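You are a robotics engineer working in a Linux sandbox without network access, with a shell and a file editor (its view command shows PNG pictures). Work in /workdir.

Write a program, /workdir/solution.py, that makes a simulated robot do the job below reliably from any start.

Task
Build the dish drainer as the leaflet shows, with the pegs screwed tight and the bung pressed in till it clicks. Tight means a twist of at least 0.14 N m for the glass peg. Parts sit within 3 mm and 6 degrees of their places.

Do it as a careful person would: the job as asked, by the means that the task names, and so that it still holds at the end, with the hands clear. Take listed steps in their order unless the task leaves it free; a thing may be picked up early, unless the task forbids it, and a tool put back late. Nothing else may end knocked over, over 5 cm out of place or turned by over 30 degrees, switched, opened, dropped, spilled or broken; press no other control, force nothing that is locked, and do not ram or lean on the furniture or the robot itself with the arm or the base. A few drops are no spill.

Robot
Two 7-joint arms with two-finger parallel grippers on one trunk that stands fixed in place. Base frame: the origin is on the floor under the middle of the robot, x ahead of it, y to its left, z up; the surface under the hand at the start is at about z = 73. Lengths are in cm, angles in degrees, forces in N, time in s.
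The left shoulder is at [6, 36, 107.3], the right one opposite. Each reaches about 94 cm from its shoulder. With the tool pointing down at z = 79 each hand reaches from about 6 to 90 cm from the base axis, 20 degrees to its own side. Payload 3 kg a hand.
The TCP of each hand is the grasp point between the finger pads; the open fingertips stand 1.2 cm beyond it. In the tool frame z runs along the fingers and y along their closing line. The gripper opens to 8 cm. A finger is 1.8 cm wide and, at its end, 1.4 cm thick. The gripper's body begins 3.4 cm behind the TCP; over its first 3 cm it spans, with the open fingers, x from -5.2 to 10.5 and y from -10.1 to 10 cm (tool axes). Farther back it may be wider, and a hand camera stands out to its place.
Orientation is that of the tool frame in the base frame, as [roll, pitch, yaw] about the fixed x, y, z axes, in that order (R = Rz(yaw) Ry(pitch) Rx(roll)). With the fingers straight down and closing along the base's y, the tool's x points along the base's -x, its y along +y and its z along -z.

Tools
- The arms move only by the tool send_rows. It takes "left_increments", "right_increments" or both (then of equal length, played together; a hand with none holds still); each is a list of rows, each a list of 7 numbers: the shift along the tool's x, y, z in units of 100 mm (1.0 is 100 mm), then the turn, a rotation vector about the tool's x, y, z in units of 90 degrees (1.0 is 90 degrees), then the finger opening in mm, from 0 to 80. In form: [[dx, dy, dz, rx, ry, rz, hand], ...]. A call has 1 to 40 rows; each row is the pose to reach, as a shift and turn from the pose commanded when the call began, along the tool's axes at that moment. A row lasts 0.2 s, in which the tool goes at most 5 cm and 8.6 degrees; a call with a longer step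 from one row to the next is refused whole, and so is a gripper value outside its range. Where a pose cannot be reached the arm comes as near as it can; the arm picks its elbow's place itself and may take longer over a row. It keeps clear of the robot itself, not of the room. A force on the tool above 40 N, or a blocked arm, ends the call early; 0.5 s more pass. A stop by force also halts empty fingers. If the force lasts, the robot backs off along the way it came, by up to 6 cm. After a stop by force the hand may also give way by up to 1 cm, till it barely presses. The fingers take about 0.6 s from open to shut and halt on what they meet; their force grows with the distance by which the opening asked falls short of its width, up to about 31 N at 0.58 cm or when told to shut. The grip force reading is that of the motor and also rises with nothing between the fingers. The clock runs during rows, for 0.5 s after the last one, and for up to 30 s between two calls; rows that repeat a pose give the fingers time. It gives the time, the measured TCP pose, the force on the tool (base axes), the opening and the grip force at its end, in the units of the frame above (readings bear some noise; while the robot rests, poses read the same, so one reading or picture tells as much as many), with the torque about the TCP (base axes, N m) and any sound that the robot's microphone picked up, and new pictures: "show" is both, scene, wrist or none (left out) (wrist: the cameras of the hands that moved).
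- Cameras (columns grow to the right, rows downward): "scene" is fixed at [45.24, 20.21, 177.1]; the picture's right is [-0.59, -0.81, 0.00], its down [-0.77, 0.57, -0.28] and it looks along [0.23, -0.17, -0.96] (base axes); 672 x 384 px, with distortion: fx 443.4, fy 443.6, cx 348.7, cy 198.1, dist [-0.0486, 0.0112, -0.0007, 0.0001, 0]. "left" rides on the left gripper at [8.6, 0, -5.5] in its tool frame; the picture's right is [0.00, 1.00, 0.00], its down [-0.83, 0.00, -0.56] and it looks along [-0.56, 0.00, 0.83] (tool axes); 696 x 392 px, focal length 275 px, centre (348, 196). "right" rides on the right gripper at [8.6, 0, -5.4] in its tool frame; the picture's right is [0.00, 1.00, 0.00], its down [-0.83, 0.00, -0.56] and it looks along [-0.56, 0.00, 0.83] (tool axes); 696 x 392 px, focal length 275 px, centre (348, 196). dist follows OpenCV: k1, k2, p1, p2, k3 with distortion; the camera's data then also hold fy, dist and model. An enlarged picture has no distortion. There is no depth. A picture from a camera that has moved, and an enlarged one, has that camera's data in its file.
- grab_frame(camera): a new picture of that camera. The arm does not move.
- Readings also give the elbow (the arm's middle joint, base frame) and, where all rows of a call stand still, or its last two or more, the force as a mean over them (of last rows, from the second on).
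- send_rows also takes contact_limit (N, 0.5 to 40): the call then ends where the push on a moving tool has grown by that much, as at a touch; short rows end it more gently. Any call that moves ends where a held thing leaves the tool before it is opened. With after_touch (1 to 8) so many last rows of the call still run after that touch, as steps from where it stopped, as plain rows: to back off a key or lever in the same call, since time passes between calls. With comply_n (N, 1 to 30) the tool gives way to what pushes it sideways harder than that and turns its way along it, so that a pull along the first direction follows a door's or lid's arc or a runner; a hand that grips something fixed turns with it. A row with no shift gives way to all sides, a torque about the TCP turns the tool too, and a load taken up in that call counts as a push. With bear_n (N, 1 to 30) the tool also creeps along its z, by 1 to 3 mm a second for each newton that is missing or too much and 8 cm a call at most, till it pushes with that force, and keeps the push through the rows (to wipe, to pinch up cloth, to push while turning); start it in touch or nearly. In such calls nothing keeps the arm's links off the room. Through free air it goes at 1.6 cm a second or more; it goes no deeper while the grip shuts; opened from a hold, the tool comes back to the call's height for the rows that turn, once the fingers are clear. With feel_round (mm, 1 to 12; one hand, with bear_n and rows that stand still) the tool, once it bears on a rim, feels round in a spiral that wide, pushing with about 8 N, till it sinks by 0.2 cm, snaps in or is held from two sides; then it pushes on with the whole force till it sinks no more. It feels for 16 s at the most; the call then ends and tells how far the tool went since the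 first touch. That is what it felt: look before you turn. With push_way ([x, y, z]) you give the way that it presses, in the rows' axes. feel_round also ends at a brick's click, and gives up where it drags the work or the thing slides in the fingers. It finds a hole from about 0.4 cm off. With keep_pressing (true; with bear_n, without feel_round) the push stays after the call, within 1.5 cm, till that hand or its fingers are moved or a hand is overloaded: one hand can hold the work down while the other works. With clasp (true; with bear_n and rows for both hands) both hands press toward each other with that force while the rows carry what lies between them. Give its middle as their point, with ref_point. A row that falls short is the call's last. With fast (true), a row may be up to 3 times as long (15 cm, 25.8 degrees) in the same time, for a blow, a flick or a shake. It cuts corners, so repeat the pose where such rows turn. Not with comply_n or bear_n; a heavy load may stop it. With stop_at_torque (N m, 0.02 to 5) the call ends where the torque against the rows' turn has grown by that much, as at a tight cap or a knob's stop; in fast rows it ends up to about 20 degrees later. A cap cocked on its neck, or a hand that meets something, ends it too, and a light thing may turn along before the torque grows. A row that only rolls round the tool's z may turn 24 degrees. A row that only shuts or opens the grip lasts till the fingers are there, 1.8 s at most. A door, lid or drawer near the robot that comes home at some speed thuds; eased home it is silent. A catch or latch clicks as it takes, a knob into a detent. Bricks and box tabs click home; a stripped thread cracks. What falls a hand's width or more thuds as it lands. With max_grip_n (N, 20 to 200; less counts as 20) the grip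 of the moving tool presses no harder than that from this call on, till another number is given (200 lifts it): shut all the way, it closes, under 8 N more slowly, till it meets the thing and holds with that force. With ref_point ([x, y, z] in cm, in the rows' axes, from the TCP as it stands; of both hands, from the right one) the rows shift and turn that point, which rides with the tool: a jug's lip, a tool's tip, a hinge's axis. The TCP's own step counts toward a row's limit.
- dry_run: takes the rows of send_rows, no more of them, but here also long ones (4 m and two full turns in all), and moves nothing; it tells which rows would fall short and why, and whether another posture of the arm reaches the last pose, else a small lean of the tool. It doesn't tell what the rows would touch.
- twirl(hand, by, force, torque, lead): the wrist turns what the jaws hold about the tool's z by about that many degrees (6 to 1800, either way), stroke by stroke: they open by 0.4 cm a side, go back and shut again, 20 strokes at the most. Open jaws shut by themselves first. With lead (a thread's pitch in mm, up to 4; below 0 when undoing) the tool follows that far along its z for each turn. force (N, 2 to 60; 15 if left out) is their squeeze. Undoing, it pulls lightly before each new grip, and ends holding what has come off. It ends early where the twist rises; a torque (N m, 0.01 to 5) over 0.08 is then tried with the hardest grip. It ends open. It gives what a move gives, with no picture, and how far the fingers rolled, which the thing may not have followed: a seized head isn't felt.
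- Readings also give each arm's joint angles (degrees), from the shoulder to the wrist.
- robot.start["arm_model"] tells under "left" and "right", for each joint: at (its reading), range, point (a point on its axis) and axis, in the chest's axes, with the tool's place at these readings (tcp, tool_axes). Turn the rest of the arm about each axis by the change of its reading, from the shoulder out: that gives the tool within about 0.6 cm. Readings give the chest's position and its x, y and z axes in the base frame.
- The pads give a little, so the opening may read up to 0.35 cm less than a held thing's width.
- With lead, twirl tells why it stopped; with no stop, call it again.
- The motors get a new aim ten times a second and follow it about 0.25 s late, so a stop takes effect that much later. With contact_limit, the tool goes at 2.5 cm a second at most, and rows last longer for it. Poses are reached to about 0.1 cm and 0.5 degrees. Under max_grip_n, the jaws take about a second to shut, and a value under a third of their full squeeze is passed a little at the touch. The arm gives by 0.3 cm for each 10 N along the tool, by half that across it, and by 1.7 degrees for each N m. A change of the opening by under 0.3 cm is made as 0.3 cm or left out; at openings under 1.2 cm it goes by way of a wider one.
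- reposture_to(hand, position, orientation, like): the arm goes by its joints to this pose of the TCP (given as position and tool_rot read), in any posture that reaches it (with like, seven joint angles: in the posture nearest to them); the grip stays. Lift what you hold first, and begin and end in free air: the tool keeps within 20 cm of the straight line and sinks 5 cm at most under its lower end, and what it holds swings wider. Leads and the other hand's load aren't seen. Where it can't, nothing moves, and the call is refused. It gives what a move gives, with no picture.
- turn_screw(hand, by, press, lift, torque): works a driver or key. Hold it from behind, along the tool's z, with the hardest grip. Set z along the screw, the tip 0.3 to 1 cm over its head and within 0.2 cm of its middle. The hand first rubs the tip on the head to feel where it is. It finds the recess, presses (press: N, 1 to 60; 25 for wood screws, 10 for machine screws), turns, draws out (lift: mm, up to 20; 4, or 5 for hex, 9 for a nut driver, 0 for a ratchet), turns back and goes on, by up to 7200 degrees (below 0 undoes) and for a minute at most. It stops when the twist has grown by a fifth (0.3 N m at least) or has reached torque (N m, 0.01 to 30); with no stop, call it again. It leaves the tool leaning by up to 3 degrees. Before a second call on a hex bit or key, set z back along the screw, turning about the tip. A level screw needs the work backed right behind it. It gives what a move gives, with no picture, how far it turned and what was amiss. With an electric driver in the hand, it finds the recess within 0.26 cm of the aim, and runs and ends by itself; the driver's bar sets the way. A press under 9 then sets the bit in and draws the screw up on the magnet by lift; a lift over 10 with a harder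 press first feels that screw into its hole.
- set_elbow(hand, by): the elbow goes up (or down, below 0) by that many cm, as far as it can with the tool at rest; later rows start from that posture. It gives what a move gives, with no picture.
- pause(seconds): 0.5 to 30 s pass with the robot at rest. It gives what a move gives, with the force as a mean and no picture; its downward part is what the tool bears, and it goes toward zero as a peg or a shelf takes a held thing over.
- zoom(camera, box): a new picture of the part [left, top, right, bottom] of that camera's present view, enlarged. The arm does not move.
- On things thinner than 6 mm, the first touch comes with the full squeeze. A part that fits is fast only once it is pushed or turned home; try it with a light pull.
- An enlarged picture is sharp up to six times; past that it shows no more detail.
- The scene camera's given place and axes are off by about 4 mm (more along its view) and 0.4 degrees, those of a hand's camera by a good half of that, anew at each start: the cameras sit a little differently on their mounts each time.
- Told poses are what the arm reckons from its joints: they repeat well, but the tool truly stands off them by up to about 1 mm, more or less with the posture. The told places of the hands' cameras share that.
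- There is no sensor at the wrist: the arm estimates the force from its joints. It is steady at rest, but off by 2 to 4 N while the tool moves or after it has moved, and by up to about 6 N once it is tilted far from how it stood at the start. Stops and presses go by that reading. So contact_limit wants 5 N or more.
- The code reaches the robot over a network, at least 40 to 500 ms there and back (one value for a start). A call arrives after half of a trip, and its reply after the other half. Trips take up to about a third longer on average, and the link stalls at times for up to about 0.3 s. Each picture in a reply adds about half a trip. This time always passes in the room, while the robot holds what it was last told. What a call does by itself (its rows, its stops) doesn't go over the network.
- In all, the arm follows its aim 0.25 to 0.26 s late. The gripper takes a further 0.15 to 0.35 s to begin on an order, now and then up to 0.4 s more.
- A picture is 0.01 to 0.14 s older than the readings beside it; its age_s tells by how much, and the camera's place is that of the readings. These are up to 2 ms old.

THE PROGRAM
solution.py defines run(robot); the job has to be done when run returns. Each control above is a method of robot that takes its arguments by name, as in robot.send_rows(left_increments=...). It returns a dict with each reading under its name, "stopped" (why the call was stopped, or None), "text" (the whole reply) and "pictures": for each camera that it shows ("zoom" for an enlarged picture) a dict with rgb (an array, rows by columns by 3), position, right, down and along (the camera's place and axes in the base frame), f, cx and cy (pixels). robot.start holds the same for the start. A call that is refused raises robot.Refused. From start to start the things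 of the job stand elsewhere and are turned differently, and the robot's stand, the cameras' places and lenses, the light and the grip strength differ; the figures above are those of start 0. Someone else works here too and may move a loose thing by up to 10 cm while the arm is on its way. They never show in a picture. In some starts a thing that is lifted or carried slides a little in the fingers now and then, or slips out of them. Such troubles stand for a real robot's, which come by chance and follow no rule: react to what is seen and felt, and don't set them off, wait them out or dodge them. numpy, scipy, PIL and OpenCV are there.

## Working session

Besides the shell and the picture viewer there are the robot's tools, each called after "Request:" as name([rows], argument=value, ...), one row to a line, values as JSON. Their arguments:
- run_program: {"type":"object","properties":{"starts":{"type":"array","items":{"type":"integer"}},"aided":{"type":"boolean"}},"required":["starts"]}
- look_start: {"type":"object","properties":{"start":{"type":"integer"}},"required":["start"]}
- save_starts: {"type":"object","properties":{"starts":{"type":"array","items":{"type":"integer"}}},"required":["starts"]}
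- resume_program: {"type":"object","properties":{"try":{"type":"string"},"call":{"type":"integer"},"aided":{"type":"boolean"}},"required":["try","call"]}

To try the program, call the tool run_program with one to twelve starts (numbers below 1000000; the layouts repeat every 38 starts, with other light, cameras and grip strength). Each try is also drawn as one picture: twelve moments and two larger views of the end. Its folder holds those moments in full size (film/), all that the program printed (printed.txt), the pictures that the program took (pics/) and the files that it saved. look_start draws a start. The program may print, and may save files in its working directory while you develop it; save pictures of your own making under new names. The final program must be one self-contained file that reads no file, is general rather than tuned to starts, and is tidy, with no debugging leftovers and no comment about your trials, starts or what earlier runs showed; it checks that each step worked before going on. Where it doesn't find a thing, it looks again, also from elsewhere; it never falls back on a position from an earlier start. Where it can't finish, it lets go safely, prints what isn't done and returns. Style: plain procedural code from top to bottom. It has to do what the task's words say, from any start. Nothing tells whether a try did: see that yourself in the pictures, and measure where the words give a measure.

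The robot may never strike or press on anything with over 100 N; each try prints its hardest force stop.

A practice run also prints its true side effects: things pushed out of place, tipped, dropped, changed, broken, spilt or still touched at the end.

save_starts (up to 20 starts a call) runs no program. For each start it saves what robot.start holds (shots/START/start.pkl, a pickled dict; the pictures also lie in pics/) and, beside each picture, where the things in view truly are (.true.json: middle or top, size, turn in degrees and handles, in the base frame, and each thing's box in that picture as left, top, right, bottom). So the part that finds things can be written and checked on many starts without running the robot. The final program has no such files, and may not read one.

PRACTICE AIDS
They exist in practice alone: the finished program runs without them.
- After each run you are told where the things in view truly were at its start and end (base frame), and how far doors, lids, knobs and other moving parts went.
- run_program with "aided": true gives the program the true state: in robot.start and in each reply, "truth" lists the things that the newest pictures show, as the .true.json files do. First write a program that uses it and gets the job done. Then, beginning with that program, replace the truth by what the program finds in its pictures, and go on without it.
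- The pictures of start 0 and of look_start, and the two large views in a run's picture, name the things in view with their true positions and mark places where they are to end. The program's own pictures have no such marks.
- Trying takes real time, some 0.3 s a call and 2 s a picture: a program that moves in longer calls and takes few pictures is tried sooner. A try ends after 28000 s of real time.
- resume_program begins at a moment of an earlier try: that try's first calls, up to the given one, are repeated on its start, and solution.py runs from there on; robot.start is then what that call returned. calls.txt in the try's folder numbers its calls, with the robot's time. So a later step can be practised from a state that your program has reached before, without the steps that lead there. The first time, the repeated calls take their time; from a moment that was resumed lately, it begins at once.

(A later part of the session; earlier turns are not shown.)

```bash
cd /workdir; cat src/35_room.py src/40_look.py src/45_find.py
```

```text
# ---------------------------------------------------------------- keeping clear of things

CELL, MAP_CORNER = 0.2, np.float32([10, -90])
HAND_BOXES = [  # body, clamp, camera (two), its stalk, flange; in the tool's frame
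    ((-3.1, 3.1), (-10.1, 10.1), (-9.9, -3.4)), ((-5.3, -3.1), (-2.6, 2.6), (-9.9, -4.6)),
    ((7.0, 9.7), (-2.0, 2.0), (-8.5, -5.0)), ((9.7, 10.6), (-2.0, 2.0), (-8.5, -5.7)),
    ((3.1, 7.0), (-1.0, 1.0), (-9.0, -6.0)), ((-5.3, 5.3), (-5.3, 5.3), (-20.0, -10.0))]


def skin(box, gap):
    """Points on the faces of a box, but for its rear one."""
    points = block(*[np.linspace(a, b, int(abs(b - a) / gap) + 2) for a, b in box])
    return points[np.any(points == points.max(0), axis=1) | np.any((points == points.min(0))[:, :2], axis=1)]


HAND_SKIN = np.vstack([skin(box, 0.9) for box in HAND_BOXES[:-1]] + [skin(HAND_BOXES[-1], 1.8)])
JOINT_SKIN = lathe((0, -7), (2, -6.7), (4, -5.7), (5.5, -4.3), (7, 0))[::2]


def hand_points(opening):
    roots = [skin(((-1, 1), (side * (opening / 2 + a), side * (opening / 2 + b)), z), 0.7) for side in (-1, 1)
             for a, b, z in ((0.8, 2.2, (-2.0, -0.6)), (1.2, 3.0, (-3.4, -2.0)))]
    ends = [skin(((-0.9, 0.9), (side * opening / 2, side * (opening / 2 + 1.4)), (-0.6, 1.2)), 0.7) for side in (-1, 1)]
    return np.vstack([HAND_SKIN] + roots + ends)


def filling(kind):
    """Points all through a part, its corners among them."""
    chance = np.random.default_rng(0)
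    points = [corners_of(kind)]
    for corners, _ in KIT[kind]["pieces"]:
        a, b = corners[chance.integers(len(corners), size=(2, 600 // len(KIT[kind]["pieces"])))]
        points.append(a + chance.random((len(a), 1)) * (b - a))
    return np.vstack(points)


def relief(pieces, grow=0):
    """A map of heights: the table, the board and the base's floor, and these convex pieces."""
    heights = np.full((600, 900), S["board"][2, 3] - BOARD_THICKNESS, np.float32)
    pieces = [carry(S["board"], BOARD), carry(S["base"], TRAY)] + pieces
    for piece in sorted(pieces, key=lambda corners: corners[:, 2].max()):
        cells = ((piece[:, :2] - MAP_CORNER) / CELL)[:, ::-1].astype(np.float32)
        cv2.fillConvexPoly(heights, np.round(cv2.convexHull(cells)).astype(np.int32), float(piece[:, 2].max()))
    return cv2.dilate(heights, np.ones((2 * grow + 1,) * 2, np.uint8))


def standing(*without):
    """The parts whose places are known, but for these and those in a hand."""
    return [part for part in S["parts"] if part["pose"] is not None
            and not any(part is gone for gone in without + tuple(S["held"].values()))]


def silhouettes(*without):
    return [piece for part in standing(*without) for piece in pieces_of(part)]


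def surroundings(*without, grow=1):
    fixed = [carry(S["base"], piece) for piece in ON_BASE] + [carry(S["board"], piece) for piece in ON_BOARD]
    return relief(fixed + silhouettes(*without), grow)


def level_at(heights, points):
    cells = (np.float32(points[..., :2]) - MAP_CORNER) / np.float32(CELL) + np.float32(0.5)
    return np.take(heights, cells[..., 0].astype(np.int32) * heights.shape[1] + cells[..., 1].astype(np.int32),
                   mode="clip")


def headroom(heights, points):
    return np.min(points[..., 2] - level_at(heights, points), -1)


def room(hand, T, points, heights):
    """For each tool pose of T, how far the wrist and these points of the tool's frame are above things."""
    wrist, forearm = posture(hand, T)[:2]
    arm = np.concatenate([(S["shoulder"][hand] + wrist - back * forearm)[:, None] + JOINT_SKIN for back in (0, 12)], 1)
    points = np.float32(np.c_[points, np.ones(len(points))].T)
    free = [headroom(heights, (np.float32(T[k:k + 50, :3]) @ points).transpose(0, 2, 1)) for k in range(0, len(T), 50)]
    return np.minimum(headroom(heights, arm), np.concatenate(free))


def travel(hand, target, opening=None, margin=1.5):
    """Goes to the target: up, across and down where something stands in the way."""
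    tuck(hand)
    start, part = tool(hand), S["held"].get(hand)
    points = hand_points(max(S["opening"][hand], opening or 0))
    if part:
        points = np.vstack([points, carry(part["in_hand"], filling(part["kind"]))])
    way = np.array([start] + line(hand, start, target, 1.0, 4.0))
    short = margin - room(hand, way, points, surroundings(grow=4))
    stops = [target]
    if short.max() > 0:
        level = min(np.max((way[:, 2, 3] + short)[short > 0]), S["board"][2, 3] + 32)
        stops = [raised(T, max(level - T[2, 3], 0)) for T in (start, target)] + stops
    poses = []
    for a, b in zip([start] + stops, stops):
        if not np.allclose(a, b):
            poses += line(hand, a, b, *((4.5, 8.0) if part else (7.0, 16.0)))
            poses.append(b)
    return send(hand, poses, opening, **({} if part else {"fast": True}))


def park(hand):
    place = np.array([53, S["board"][1, 3] + 43 * side_of(hand), S["board"][2, 3] + 29])
    if np.linalg.norm(tool(hand)[:3, 3] - place) > 3:
        travel(hand, facing(place))


def bring_in(hand, target, opening=None):
    """Travels with one hand, once the other is out of the way."""
    park(other(hand))
    return travel(hand, target, opening)


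# ---------------------------------------------------------------- looking

def snap(hand, box=(0, 0, 696, 392)):
    picture = S["robot"].zoom(camera=hand, box=[int(round(b)) for b in box])["pictures"]["zoom"]
    view = make_view(hand, picture, float(reading(hand, "width")))
    keep(view)  # dbg
    return view


def look(hand, points, most=4.0):
    """A picture that is enlarged, by `most` at the most, to show these points."""
    size = np.array([696, 392])
    whole = {"hand": hand, "tool": tool(hand), "f": S["focal"][hand], "centre": size / 2}
    pixels = np.clip(project(whole, points), 0, size)
    low, high = pixels.min(0), pixels.max(0)
    half = size / 2 * np.clip(np.max((high - low + 30) / size), 1 / most, 1)
    middle = np.clip((low + high) / 2, half, size - half)
    return snap(hand, np.r_[middle - half, middle + half])


def viewpoint(hand, target, distance, yaw=0, lean=0):
    """The tool pose at which the camera has the target in the middle of its picture."""
    T = facing((0, 0, 0), yaw, lean)
    return shift(*(target - carry(T @ S["mount"][hand], (0, 0, distance)))) @ T


def find_base(view):
    """The base's pose, or None: where a white rim of its size has the blue-grey board all round it."""
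    chance = np.random.default_rng(0)
    hidden = hidden_mask(view) > 0
    board, white = mask_of(view, "board"), mask_of(view, "white")
    contrast = np.where(hidden, 0, board - white).astype(np.float32)
    along = np.linspace(0, 1, 8)[:, None, None]
    corners = block((-1, 1), (-1, 1), (1,))[[0, 1, 3, 2]]
    ring = (corners + along * (np.roll(corners, 1, 0) - corners)).reshape(-1, 3)
    points = np.vstack([ring * (10.7, 17.2, 1.2), ring * (8.7, 15.2, 1.2), ring * (4, 10, 1.2)])
    weights = np.repeat([1, -0.7, -0.3], len(ring)) / len(ring)
    x = np.zeros((1, 6))
    for scale in 0.5 ** np.arange(6):
        x = np.repeat(x, 6000 // len(x), 0)
        x[:, [0, 1, 5]] += chance.uniform(-1, 1, (len(x), 3)) * scale * np.array([14, 14, 25])
        T = S["base"] @ poses_of(UPRIGHT, x)
        pixels = np.clip(project(view, points @ T[:, :3, :3].transpose(0, 2, 1) + T[:, None, :3, 3]), -9, 999)
        x = x[np.argsort(-sample(contrast, pixels) @ weights)[:20]]
    if not S["mapped"]:
        S["board"] = S["base"] @ nudge(x[0])
    T, quality = fit(BASE, S["base"] @ nudge(x[0]), [view], [2, 2, 0.5, 0, 0, 3], 1.2)
    note("find base q%.2f" % quality, as_six(T))  # dbg
    return T if quality > 0.5 else None


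def pad_edges(view, reach):
    """Pairs the edges of the black finger pads, whose places are known, with those in the view."""
    groups = []
    for side in (-1, 1):
        def at(x, y, z):
            return np.array([[x, side * (view["width"] / 2 + y), z]])
        for start, end, inside in ((at(0.865, 0.94, -0.3), at(0.865, 0.94, 0.7), at(0.865, 0.5, 0)),
                                   (at(-0.7, 0.8, -0.577), at(0.7, 0.8, -0.577), at(0, 0.5, -0.577)),
                                   (at(0.865, 0.35, 0.964), at(0.865, 0.85, 0.964), at(0.865, 0.5, 0)),
                                   (at(-0.852, 0.35, -0.556), at(-0.852, 0.75, -0.556), at(0, 0.5, -0.577))):
            points, normals = walk(view, view["tool"], start, end, project(view, carry(view["tool"], inside[0])), 5)
            pixels = project(view, carry(view["tool"], points))
            keep = np.all((pixels > 5) & (pixels < np.array(view["rgb"].shape[1::-1]) - 6), axis=1)
            if keep.any():
                groups.append((points[keep], normals[keep], "dark"))
    return match(view, groups, view["tool"], reach)


def calibrate(hand, base_views, pad_views):
    """Finds where the hand's camera truly sits, and the base's pose, from the base's outline and the pads."""
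    told, guess = S["told_mount"][hand], S["base"]
    spread = np.r_[[0.5] * 3, [0.4] * 3, 1, 1, 0.5, 0.03, 0.03, 2, [0.04] * 6 * len(base_views)]
    x = np.zeros(len(spread))

    def base_in(k, x):
        wobble = base_views[k]["tool"] @ nudge(x[12 + 6 * k:18 + 6 * k]) @ inv(base_views[k]["tool"])
        return wobble @ guess @ nudge(x[6:12])

    def errors(x):
        mount = told @ nudge(x[:6])
        return np.concatenate(
            [misses(v, p, base_in(k, x), v["tool"] @ mount) for k, (v, p) in enumerate(zip(base_views, on_base))]
            + [0.5 * misses(v, p, v["tool"], v["tool"] @ mount) for v, p in zip(pad_views, on_pads)])

    for reach, pad_reach in ((16, 0), (10, 0), (6, 0), (4, 0), (4, 20), (4, 20), (3, 10), (3, 10), (3, 5), (3, 4)):
        S["mount"][hand] = told @ nudge(x[:6])
        on_base = [match(v, outline(v, BASE, base_in(k, x), hidden_mask(v)), base_in(k, x), reach)
                   for k, v in enumerate(base_views)]
        on_pads = [pad_edges(v, pad_reach) for v in pad_views if pad_reach]
        x = solve(errors, x, spread, 0.4 * max(reach, pad_reach / 2))
    S["mount"][hand] = told @ nudge(x[:6])
    note("calibrated", hand, x[:6], "base", as_six(guess @ nudge(x[6:12])), np.mean(np.abs(errors(x)) < 1))  # dbg
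    return guess @ nudge(x[6:12]), np.mean(np.abs(errors(x)) < 1)


def learn_camera(hand):
    side = side_of(hand)
    base_views, pad_views = [], []
    for yaw, lean, offset, distance in ((25, 8, 8, 25), (0, 0, 4, 27), (-35, -5, 6, 27)):
        target = carry(S["base"], (0, side * offset, BOSS_TOP))
        bring_in(hand, viewpoint(hand, target, distance, side * yaw, lean), 8.0)
        base_views.append(snap(hand, (80, 45, 616, 347)))
        if yaw == 0:
            pad_views += [snap(hand, (150, 235, 330, 345)), snap(hand, (366, 235, 546, 345))]
    grip(hand, 4.0)
    pad_views.append(snap(hand, (218, 220, 478, 366)))
    return calibrate(hand, base_views, pad_views)


def wake(robot):
    """Takes in the start's readings."""
    S.update(robot=robot, reply=robot.start, opening={}, shoulder={}, told_mount={},
             mount={}, white={}, focal={}, held={}, parts=[], grips={}, clicks=0, mapped=False)
    chest = np.array(robot.start["chest axes"]).T
    for hand in HANDS:
        picture = robot.start["pictures"][hand]
        S["opening"][hand] = 8.0
        S["shoulder"][hand] = robot.start["chest position"] + chest @ robot.start["arm_model"][hand]["point"][0]
        S["mount"][hand] = S["told_mount"][hand] = inv(tool(hand)) @ camera_pose(picture)
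        S["white"][hand], S["focal"][hand] = white_level(picture["rgb"]), picture["f"]


# ---------------------------------------------------------------- finding the parts

def specks(kind, count=70):
    """Points spread through the part, many of them near its ends, and the material of each."""
    chance = np.random.default_rng(0)
    pieces = KIT[kind]["pieces"]
    sizes = np.array([np.linalg.norm(np.ptp(corners, axis=0)) for corners, _ in pieces])
    groups = {}
    for (corners, material), size in zip(pieces, sizes):
        n = int(round(count * size / sizes.sum()))
        a, b = corners[chance.integers(len(corners), size=(2, n))]
        points = a + chance.beta(0.4, 0.4, (n, 1)) * (b - a)
        points += (corners.mean(0) - points) * np.minimum(0.2 / np.ptp(corners, axis=0), 0.5)
        groups.setdefault(material, []).append(points - middle_of(kind))
    return [(np.vstack(points), material) for material, points in groups.items()]


def evidence(view, material, others):
    """For each pixel, from -1 to 1, whether it speaks against or for the material; nan where it can't tell."""
    hidden = hidden_mask(view) > 0
    if material == "pale":  # it shows against the board, not against the table or the base
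        like, against = mask_of(view, "white"), 1
        dim = paint(view, [carry(S["board"], BOARD * (0.97, 0.99, 0))]) > paint(view, [carry(S["base"], BASE["pieces"][0][0])], 2)
        hidden |= ((like > 0.3) & ~dim) | (paint(view, stand_of("divider")) > 0)
    else:
        like = mask_of(view, material)
        against = 0.15 + 0.85 * np.maximum(mask_of(view, "board"), mask_of(view, "white"))
    like = np.clip(1.5 * like, 0, 1)
    image = (like - against * (1 - like)) * (1 - paint(view, others, 1))
    return np.where(hidden, np.nan, image).astype(np.float32)


def poses_of(rest, x):
    """Poses from rows of: the middle's place, a lean about x and y, a yaw."""
    T = np.tile(np.eye(4), (len(x), 1, 1))
    lean = Rotation.from_rotvec(x[:, 3:6] * (1, 1, 0), degrees=True)
    T[:, :3, :3] = (lean * Rotation.from_rotvec(x[:, 3:6] * (0, 0, 1), degrees=True)).as_matrix() @ rest[:3, :3]
    T[:, :3, 3] = x[:, :3]
    return T


def agreement(groups, T, views, images):
    """How well the pictures bear out each of the poses T, from -1 to 1; each material has to show."""
    shares = []
    for points, material in groups:
        world = points @ T[:, :3, :3].transpose(0, 2, 1) + T[:, None, :3, 3]
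        values = np.hstack([sample(image[material], np.clip(project(view, world), -9, 999), np.nan)
                            for view, image in zip(views, images)])
        seen = np.isfinite(values).sum(1)
        weight = np.maximum(seen + 0.15 * (values.shape[1] - seen), len(points) * min(len(views), 1.5))
        shares.append(np.nansum(values, 1) / weight)
    return (np.mean(shares, 0) + np.min(shares, 0)) / 2


def search(kind, views, others=(), near=None):
    """Poses, best first, at which the part's colours fill the places where the views would show it."""
    chance = np.random.default_rng(len(others))
    groups = specks(kind)
    images = [{m: evidence(view, m, others) for m in {m for _, m in groups}} for view in views]
    widened = [{m: cv2.dilate(np.nan_to_num(e), np.ones((5, 5))) + 0 * e for m, e in image.items()} for image in images]
    ground = relief([])
    found = []
    for rest in KIT[kind]["rests"]:
        height = carry(resting(kind, rest, 0, 0, 0), middle_of(kind))[2]

        def merit(x, maps):
            gap = x[:, 2] - height - level_at(ground, x)
            return (agreement(groups, poses_of(rest, x), views, maps)
                    - 0.004 * np.hypot(x[:, 3], x[:, 4]) - 0.04 * np.abs(gap) - np.maximum(-gap - 1, 0))

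        guesses = [np.zeros((0, 6))]
        for (view, image), (points, material) in itertools.product(zip(views, images), groups):
            pixels = np.argwhere(np.nan_to_num(image[material]) > 0.6)[:, ::-1]
            if len(pixels) > 5:
                x = np.zeros((10000, 6))
                x[:, 5] = chance.uniform(-180, 180, len(x))
                x[::3, 5] = heading(S["board"][:3, 0]) + 90 * np.round(x[::3, 5] / 90)
                arm = np.einsum("nij,nj->ni", poses_of(rest, x)[:, :3, :3], chance.choice(points, len(x)))
                pixels = chance.choice(pixels, len(x))
                for _ in range(2):
                    x[:, :3] = on_level(view, pixels, (level_at(ground, x) + height + arm[:, 2])[:, None]) - arm
                guesses.append(x)
        x = np.vstack(guesses)
        local = carry(inv(S["board"]), x[:, :3])
        keep = (np.abs(local[:, 1]) < TABLE[:, 1].max()) & ((local[:, 0] < 19) | (np.abs(local[:, 1]) > 22))
        x = x[keep if near is None else keep & (np.linalg.norm(x[:, :2] - near[:2], axis=1) < near[2])]
        if len(x):
            x = chance.permutation(x)[:8000]
            x = x[np.argsort(-merit(x, widened))[:24]]
            if kind == "divider" and rest is UPRIGHT:  # seen edge on it hardly shows, so its stand is tried too
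                x[-1] = *stand_of(kind)[0].mean(0)[:2], S["board"][2, 3] + height, 0, 0, heading(S["board"][:3, 1])
            for scale in 0.8 ** np.arange(12):
                steps = chance.normal(size=(len(x), 24, 6)) * scale * np.array([0.6, 0.6, 0.3, 3, 3, 8])
                steps *= chance.random(steps.shape) < 0.6
                steps[:, 0] = 0
                tried = x[:, None] + steps
                values = merit(tried.reshape(-1, 6), images).reshape(len(x), -1)
                x = tried[np.arange(len(x)), values.argmax(1)]
            poses = poses_of(rest, x) @ shift(*-middle_of(kind))
            chosen = []
            for i in np.argsort(-values.max(1)):
                if len(chosen) < 3 and all(apart(kind, poses[i], poses[j]) > 0.8 for j in chosen):
                    chosen.append(i)
            found += [(values[i].max(), poses[i]) for i in chosen]
    return sorted(found, key=lambda pair: -pair[0])


def twins_of(kind):
    return np.array([turn("z", 360 * k / KIT[kind]["twins"]) for k in range(KIT[kind]["twins"])])


def apart(kind, A, B):
    """How far, at the most, a point of the part lies from its like, between two poses."""
    corners = corners_of(kind)
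    if KIT[kind]["twins"] > 2:
        corners = corners * (0, 0, 1)
    return min(np.linalg.norm(carry(A, corners) - carry(B @ twin, corners), axis=1).max()
               for twin in twins_of(kind)[:2])


def levelled(kind, pose):
    """The nearest pose, with the same middle, in which the part would rest on a level top."""
    up = pose[2, :3]
    if KIT[kind]["twins"] > 2 and abs(up[2]) < 0.7:
        up = unit(up * (1, 1, 0))
    else:
        up = np.sign(up) * (np.abs(up) == np.abs(up).max())
    up, middle = pose[:3, :3] @ up, carry(pose, middle_of(kind))
    return shift(*middle) @ turn(unit(np.cross(up, UP)), angle(up, UP)) @ shift(*-middle) @ pose


def refit(kind, pose, views, play=0.6, others=()):
    """Fits a part that stands or lies somewhere: level, unless a tilt suits the views clearly better."""
    pivot = shift(*carry(pose, middle_of(kind)))
    level = levelled(kind, pose)
    gap = headroom(relief([]), carry(level, corners_of(kind)))
    down = abs(gap) < 0.4 and (kind, round(level[2, 2])) != ("hoop", 1)
    level, quality = fit(KIT[kind], raised(level, -gap * down), views, (1, 1, 0.2 * (not down), 0, 0, 10), play, pivot,
                         others)
    if quality < 0.9:
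        tilted, better = fit(KIT[kind], pose, views, (1, 1, 0.3, 6, 6, 10), play, pivot, others)
        if better > quality + 0.1:
            return tilted, better
    return level, quality


def marks_seen(kind, pose, views):
    """From -1 to 1, whether the holes that this pose would show are there."""
    shape = {"pieces": [], "rims": KIT[kind].get("rims", ())}
    found = []
    for view in views:
        near = max(1.5, 0.08 * view["f"] / np.linalg.norm(eye(view)[:3, 3] - pose[:3, 3]))
        pairs = match(view, outline(view, shape, pose, hidden_mask(view)), pose, round(2 * near))
        found += list(np.abs(misses(view, pairs, pose)) < near)
    return (2 * sum(found) - len(found)) / max(len(found), 30 * len(views))


def stand_of(kind):
    """The stand that hides the divider's lower end."""
    return [carry(S["board"], piece) for piece in STANDS[kind]] if kind == "divider" else []


def find(kind, views, known=(), near=None):
    """The pose of one more part of this kind in the views, or None."""
    others = [piece for part in known for piece in pieces_of(part)]
    colours = {material for _, material in KIT[kind]["pieces"]}
    alike = [piece for part in known if KIT[part["kind"]]["pieces"][0][1] in colours for piece in pieces_of(part)]
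    guesses = search(kind, views, alike, near)
    best, merit = None, 0.7
    ground = relief([])
    for value, guess in guesses:
        if value > max(0.25, guesses[0][0] - 0.2):
            pose, quality = refit(kind, guess, views, 0.6, (others if kind != "hoop" else []) + stand_of(kind))
            gap = headroom(ground, carry(pose, corners_of(kind)))
            total = value + quality + 0.5 * marks_seen(kind, pose, views) - 0.3 * min(abs(gap), 1)
            note("   guess", kind, "%.2f %.2f %.2f" % (value, quality, total), carry(pose, middle_of(kind)), pose[:3, 2]) if S.get("verbose") else 0  # dbg
            clash = any(np.linalg.norm(centre_of(part) - carry(pose, middle_of(kind))) < 1 for part in known)
            if total > merit and quality > 0.35 and not clash:
                best, merit = pose, total
    note("find", kind, "%.2f" % merit, *((carry(best, middle_of(kind)), best[:3, 2], "yaw %.1f" % heading(best[:3, 0])) if best is not None else ()))  # dbg
    return best


def look_around(target, distance, span, hand=None):
    """Views of a place, `span` to each side, from up to three directions."""
    hand = hand or min(HANDS, key=lambda h: np.linalg.norm(target - S["shoulder"][h]))
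    heights, views = surroundings(grow=4), []
    for yaws in ((-80, -55, -30), (0,), (80, 55, 30)):
        for yaw, lean, farther in itertools.product(yaws, (0, 15, 30), (0, 7)):
            T = viewpoint(hand, target, distance + farther, yaw, lean)
            if strain(hand, T) < 3 and room(hand, T[None], hand_points(8), heights)[0] > 1.5:
                bring_in(hand, T, 8.0)
                views.append(look(hand, target + block((-span, span), (-span, span), (0,))))
                break
    return views


def survey(hand, place):
    """Looks over a part of the table and notes the parts whose places aren't known."""
    target = carry(S["board"], place)
    views = look_around(target, 38, 30, hand)
    for kind in KIT:
        for part in S["parts"]:
            if views and part["kind"] == kind and part["pose"] is None:
                part["pose"] = find(kind, views, standing(), (target[0], target[1], 30))
                if part["pose"] is None:
                    break
                part["seen"] = centre_of(part)


def inspect(part):
    """Looks closely, from several sides, where the part was last seen. Returns whether it is there."""
    part["pose"], target = None, part["seen"]
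    size = np.linalg.norm(np.ptp(corners_of(part["kind"]), axis=0)) / 2
    views = look_around(target, 20 + size / 2, size + 3)
    if views:
        part["pose"] = find(part["kind"], views, standing(), (target[0], target[1], size + 4))
    if part["pose"] is not None:
        part["seen"], part["inspected"] = centre_of(part), True
    return part["pose"] is not None


def locate(part):
    """Looks for a part, first round its last place and then all over the table."""
    places = [(x, y, 0) for x in (0, -24) for y in (-30, 0, 30)] + [(20, -40, 0), (20, 40, 0)]
    if part["seen"] is not None:
        last = carry(inv(S["board"]), part["seen"]) * (1, 1, 0)
        places = [last] + sorted(places, key=lambda place: np.linalg.norm(place - last))
    for place in places:
        part["pose"] = None
        survey(None, place)
        if part["pose"] is not None and inspect(part):
            return True
    return False
```

```bash
cd /workdir; cat src/50_plan.py src/60_handle.py
```

```text
# ---------------------------------------------------------------- choosing hands and grips

BACK = shift(0, 0, -3.0)  # the last stretch, along the fingers
ON_PAD = [(0, 0.3), (0, 0.6), (0, 0.95), (0.45, 0.6), (-0.45, 0.6), (0.45, 0.9), (-0.45, 0.9), (0.7, 1.05), (-0.7, 1.05)]


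def grips_of(kind):
    """The tool poses, in the part's frame, at which the hand's body keeps clear of it; their spans and costs."""
    if kind not in S["grips"]:
        grips, points = [], filling(kind)
        flips = (0,) if KIT[kind]["twins"] > 2 else (0, 180)
        for point, closing, width, opening, widest, choices, cost in HOLDS[kind]:
            for slant, flip, (x, z) in itertools.product(np.arange(-172.5, 181, 7.5), flips, ON_PAD[:choices]):
                if abs(slant) <= widest:
                    G = facing((0, 0, 0), flip + 90 * (closing == "x"), slant) @ shift(-x, 0, -z)
                    G = shift(*point) @ turn("x", 90 * (closing == "z")) @ G
                    q = carry(inv(G), points)
                    if not any(np.any((q[:, 0] > xs[0] - 0.3) & (q[:, 0] < xs[1] + 0.3) & (np.abs(q[:, 1]) < ys[1] + 0.3)
                                      & (q[:, 2] < zs[1] + 0.4)) for xs, ys, zs in HAND_BOXES):
                        grips.append((G, (width, opening), cost + min(abs(slant), 60) / 25 + 2 * np.hypot(x, z - 0.3)))
        S["grips"][kind] = [np.array(column) for column in zip(*grips)]
    return S["grips"][kind]


def access(kind, pose, heights):
    """For each hand and grip, the cost of holding the part at this pose, and the best tool pose for it."""
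    grips, spans, _ = grips_of(kind)
    tools = (pose @ twins_of(kind))[None] @ grips[:, None]
    costs = np.full((2,) + tools.shape[:2], np.inf)
    for h, hand in enumerate(HANDS):
        steep = (tools[..., 2, 2] < -0.45) & (np.abs(tools[..., 2, 1]) < 0.5)
        T = tools[steep]
        costs[h][steep] = (strain(hand, T) + 0.3 * strain(hand, raised(T @ BACK, 6))
                           + (np.arccos(np.clip(-T[:, 2, 2], -1, 1)) / 0.6) ** 2)
        for opening in set(spans[:, 1]):
            pick = np.isfinite(costs[h]) & (spans[:, 1:] == opening)
            if pick.any():
                free = np.minimum(*[room(hand, T, hand_points(opening), heights)
                                    for T in (tools[pick], tools[pick] @ BACK)])
                costs[h][pick] += np.where(free < 0.08, np.inf, 3 * np.maximum(0.5 - free, 0))
    best = costs.argmin(2)
    return costs.min(2), tools[np.arange(len(grips)), best]


def lay_bys(part, heights):
    """Free poses in which the part can be set down between two grips."""
    kind = part["kind"]
    rests = {"rail": KIT["rail"]["rests"][:1 if part["pose"][2, 2] > 0.7 else 4],  # to roll it, it is stood on end
             "peg": KIT["peg"]["rests"][:1 if part["pose"][2, 2] > 0.7 else 2], "holder": KIT["holder"]["rests"][:3],
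             "bung": [turn("y", tilt) for tilt in (0, 10, 90, 105)]}.get(kind, [])  # a tilted bung settles by itself
    spots = [(-21, -8), (-21, 8)] + [(-20, y) for y in (0, -16, 16)] + [(-28, y) for y in (-8, 8)]
    wide = cv2.dilate(heights, np.ones((13, 13), np.uint8))
    poses = []
    for rest in rests:
        upright = rest[2, 2] > 0.999
        for yaw in range(0, 360, 45) if not upright else (0,) if KIT[kind]["twins"] > 2 else (0, 60, 90, 120):
            level = S["board"][2, 3] - BOARD_THICKNESS
            here = [resting(kind, turn("z", yaw) @ rest, *carry(S["board"], (x, y, 0))[:2], level) for x, y in spots]
            poses += [T for T in here if level_at(wide, carry(T, filling(kind))).max() < level + 0.05][:7 if upright else 2]
    return poses


def route(part, goal, heights, detours=True):
    """The first leg of the best way to bring the part to the goal (None: to any lay-by), or None if there is none.

    A leg has the hand, the part's width, the tool poses at which it is taken and left, and the whole way's cost."""
    kind = part["kind"]
    grips, spans, grip_costs = grips_of(kind)
    for skew in (0, -10, 10, -20, 20) if kind == "bung" else (0,):  # so small a part turns in the closing jaws
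        pose = shift(*centre_of(part)) @ turn("z", skew) @ shift(*-centre_of(part)) @ part["pose"]
        places = [pose] + ([] if goal is None else [goal])
        options = [access(kind, pose, heights) for pose in places]
        if np.isfinite(options[0][0]).any():
            break
    else:
        return None
    if goal is not None:
        askew = (kind == "peg") * (np.abs(grips[:, 2, 2]) < 0.999)  # a peg is turned by the wrist
        options[1] = (options[1][0] + np.where(askew, np.inf, grip_costs), options[1][1])
    if goal is None or (detours and np.min(options[0][0] + options[1][0] + grip_costs) > 5):
        places += lay_bys(part, heights)
        options += [access(kind, pose, heights) for pose in places[len(options):]]
    costs = np.array([cost + 3 * (k > 1 and 0.1 < abs(places[k][2, 2]) < 0.99) for k, (cost, _) in enumerate(options)])
    legs = np.array([np.min(cost + costs + grip_costs, axis=(1, 2)) for cost in costs]) + 4
    to_go = np.where(np.arange(len(places)) == 1, 0, np.inf) if goal is not None else np.zeros(len(places))
    for _ in range(3):
        to_go = np.minimum(to_go, np.min(legs + to_go, axis=1))
    if len(places) < 2 or not np.isfinite(legs[0, 1:] + to_go[1:]).any():
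        return None
    k = 1 + np.argmin(legs[0, 1:] + to_go[1:])
    h, g = np.unravel_index(np.argmin(costs[0] + costs[k] + grip_costs), costs[0].shape)
    return {"hand": HANDS[h], "span": spans[g], "take": options[0][1][h, g], "leave": options[k][1][h, g],
            "grip": grips[g], "last": goal is not None and k == 1, "cost": legs[0, k] + to_go[k]}


# ---------------------------------------------------------------- taking and leaving

def in_front(view, part):
    """The pieces of other parts that are nearer to the camera than this one."""
    distance = np.linalg.norm(centre_of(part) - eye(view)[:3, 3])
    return [piece for piece in silhouettes(part) if np.linalg.norm(piece.mean(0) - eye(view)[:3, 3]) < distance]


def holding(hand):
    """Whether the fingers are still as far apart as the part is wide; if not, the part counts as lost."""
    part = S["held"].get(hand)
    if part and reading(hand, "width") < max(part["width"] - 0.45, 0.15):
        note("LOST", part["kind"], S["reply"]["stopped"])  # dbg
        part.update(seen=tool(hand)[:3, 3] * (1, 1, 0) + UP * S["board"][2, 3], pose=None, inspected=False)
        del S["held"][hand]
    return hand in S["held"]


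def back_off(hand, opening=None):
    """Draws the open fingers away from what they were round."""
    if opening is not None:
        grip(hand, opening)
    back = tool(hand) @ BACK
    send(hand, line(hand, tool(hand), back, 1.5) + line(hand, back, raised(back, 5)))


def take(part, leg):
    """Looks at the part once more, grips it and lifts it. Returns whether the hand holds it."""
    hand, kind = leg["hand"], part["kind"]
    width, opening = leg["span"]
    bring_in(hand, raised(leg["take"] @ BACK, 5), opening)
    view = look(hand, np.vstack(pieces_of(part)), 2.0)
    pose, quality = fit(KIT[kind], part["pose"], [view], (0.5, 0.5, 0.02, 0.2, 0.2, 3), 0.7, shift(*centre_of(part)),
                        in_front(view, part) + stand_of(kind))
    note("take", kind, hand, "q%.2f" % quality, as_six(inv(part["pose"]) @ pose), pose[:3, 3])  # dbg
    if quality < 0.55:
        part["pose"] = None
        return False
    moved, T = apart(kind, pose, part["pose"]), pose @ inv(part["pose"]) @ leg["take"]
    part["pose"], part["seen"] = pose, carry(pose, middle_of(kind))
    if moved > 0.8:
        return False
    move(hand, T @ BACK)
    move(hand, T, step=0.5, contact_limit=8)
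    miss = as_six(inv(T) @ tool(hand))
    if np.linalg.norm(miss[:3]) < 0.45 and -0.35 < grip(hand, 0) - width < 0.25:
        S["held"][hand] = part
        part.update(in_hand=inv(leg["grip"] @ nudge(miss * (1, 0, 1, 0, 1, 0))), home=pose)
        part.update(width=width, opening=opening, inspected=False)
        move(hand, raised(tool(hand), 3), step=0.8)
        return holding(hand)
    back_off(hand, opening)
    part["pose"] = None
    return False


def check_grip(hand, view):
    """Finds from the view how the part now lies between the fingers: as it was taken, or slid."""
    part = S["held"][hand]
    shape, pose = KIT[part["kind"]], view["tool"] @ part["in_hand"]
    roll, pitch = {"hoop": (2, 1), "peg": (0.2, 0.2)}.get(part["kind"], (0.3, 1))
    found, quality = fit(shape, pose, [view], (0.04, 0.02, 0.04, roll, 0.6 * pitch, 0.3), 0.3, view["tool"])
    note("in hand", part["kind"], "q%.2f" % quality, as_six(inv(view["tool"]) @ found @ inv(part["in_hand"])))  # dbg
    for drop in (0, 0.6, 1.2) if quality < 0.9 else ():
        start = pose if not drop else view["tool"] @ shift(*-drop * view["tool"][2, :3] * (1, 0, 1)) @ part["in_hand"]
        slid, better = fit(shape, start, [view], (0.1, 0.02, 0.2, roll, 3 * pitch, 0.3), 0.7, view["tool"])
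        note("   slid?", "q%.2f" % better, as_six(inv(view["tool"]) @ slid @ inv(part["in_hand"]))) if better > quality + 0.03 else 0  # dbg
        if better > quality + 0.12:
            found, quality = slid, better - 0.1
    if quality > 0.35:
        part["in_hand"] = inv(view["tool"]) @ found


def let_go(hand):
    part = S["held"].pop(hand)
    part["pose"] = tool(hand) @ part["in_hand"]
    part["seen"] = centre_of(part)
    back_off(hand, part["opening"])


def set_down(hand, target):
    """Stands the held part on the table, at this pose."""
    part = S["held"][hand]
    travel(hand, raised(target, 2) @ inv(part["in_hand"]))
    if holding(hand):
        check_grip(hand, snap(hand))
        T = target @ inv(part["in_hand"])
        move(hand, raised(T, 0.6))
        move(hand, raised(T, -0.15), step=0.15, contact_limit=6)
    if holding(hand):
        let_go(hand)
        part["pose"] = target


def clear_way(part):
    """Moves aside the loose part that most hinders the hand at this one. Returns whether there was one."""
    def ease(neighbour):
        return np.min(access(part["kind"], part["pose"], surroundings(part, neighbour))[0] + grips_of(part["kind"])[2])

    def distance(neighbour):
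        return np.linalg.norm(centre_of(neighbour) - centre_of(part))

    loose = [p for p in standing(part) if not p["fitted"] and distance(p) < 16]
    for neighbour in sorted(loose, key=lambda p: (ease(p), distance(p))):
        leg = route(neighbour, None, surroundings(neighbour))
        note("clear way", neighbour["kind"], centre_of(neighbour), leg is not None)  # dbg
        if leg:
            if take(neighbour, leg):
                set_down(leg["hand"], leg["leave"] @ inv(leg["grip"]))
            return True
    return False


def fetch(parts, goal):
    """Gets one of these like parts into a hand that can fit it. Returns the hand and the part's pose to be, or None."""
    kind = parts[0]["kind"]
    for _ in range(12):
        for part in parts:
            if part["pose"] is None and not part.get("missing"):
                part["missing"] = not locate(part)
            if part["pose"] is not None and kind == "bung" and not part["inspected"] and not inspect(part):
                part["missing"] = not locate(part)
        loose = [part for part in parts if part["pose"] is not None]
        if not loose:
            return None
        direct = [route(part, goal, surroundings(part), False) for part in loose]
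        order = np.argsort([leg["cost"] if leg else np.inf for leg in direct], kind="stable")
        for part in [loose[k] for k in order]:
            leg = route(part, goal, surroundings(part))
            if leg:
                break
        if leg:
            note("leg", kind, leg["hand"], "%.1f" % leg["cost"], leg["last"], lean_and_yaw(leg["hand"], leg["take"]), lean_and_yaw(leg["hand"], leg["leave"]))  # dbg
        if not leg:
            if not clear_way(loose[0]):
                return None
        elif take(part, leg):
            if leg["last"]:
                return leg["hand"], leg["leave"] @ inv(leg["grip"])
            set_down(leg["hand"], leg["leave"] @ inv(leg["grip"]))
    return None
```

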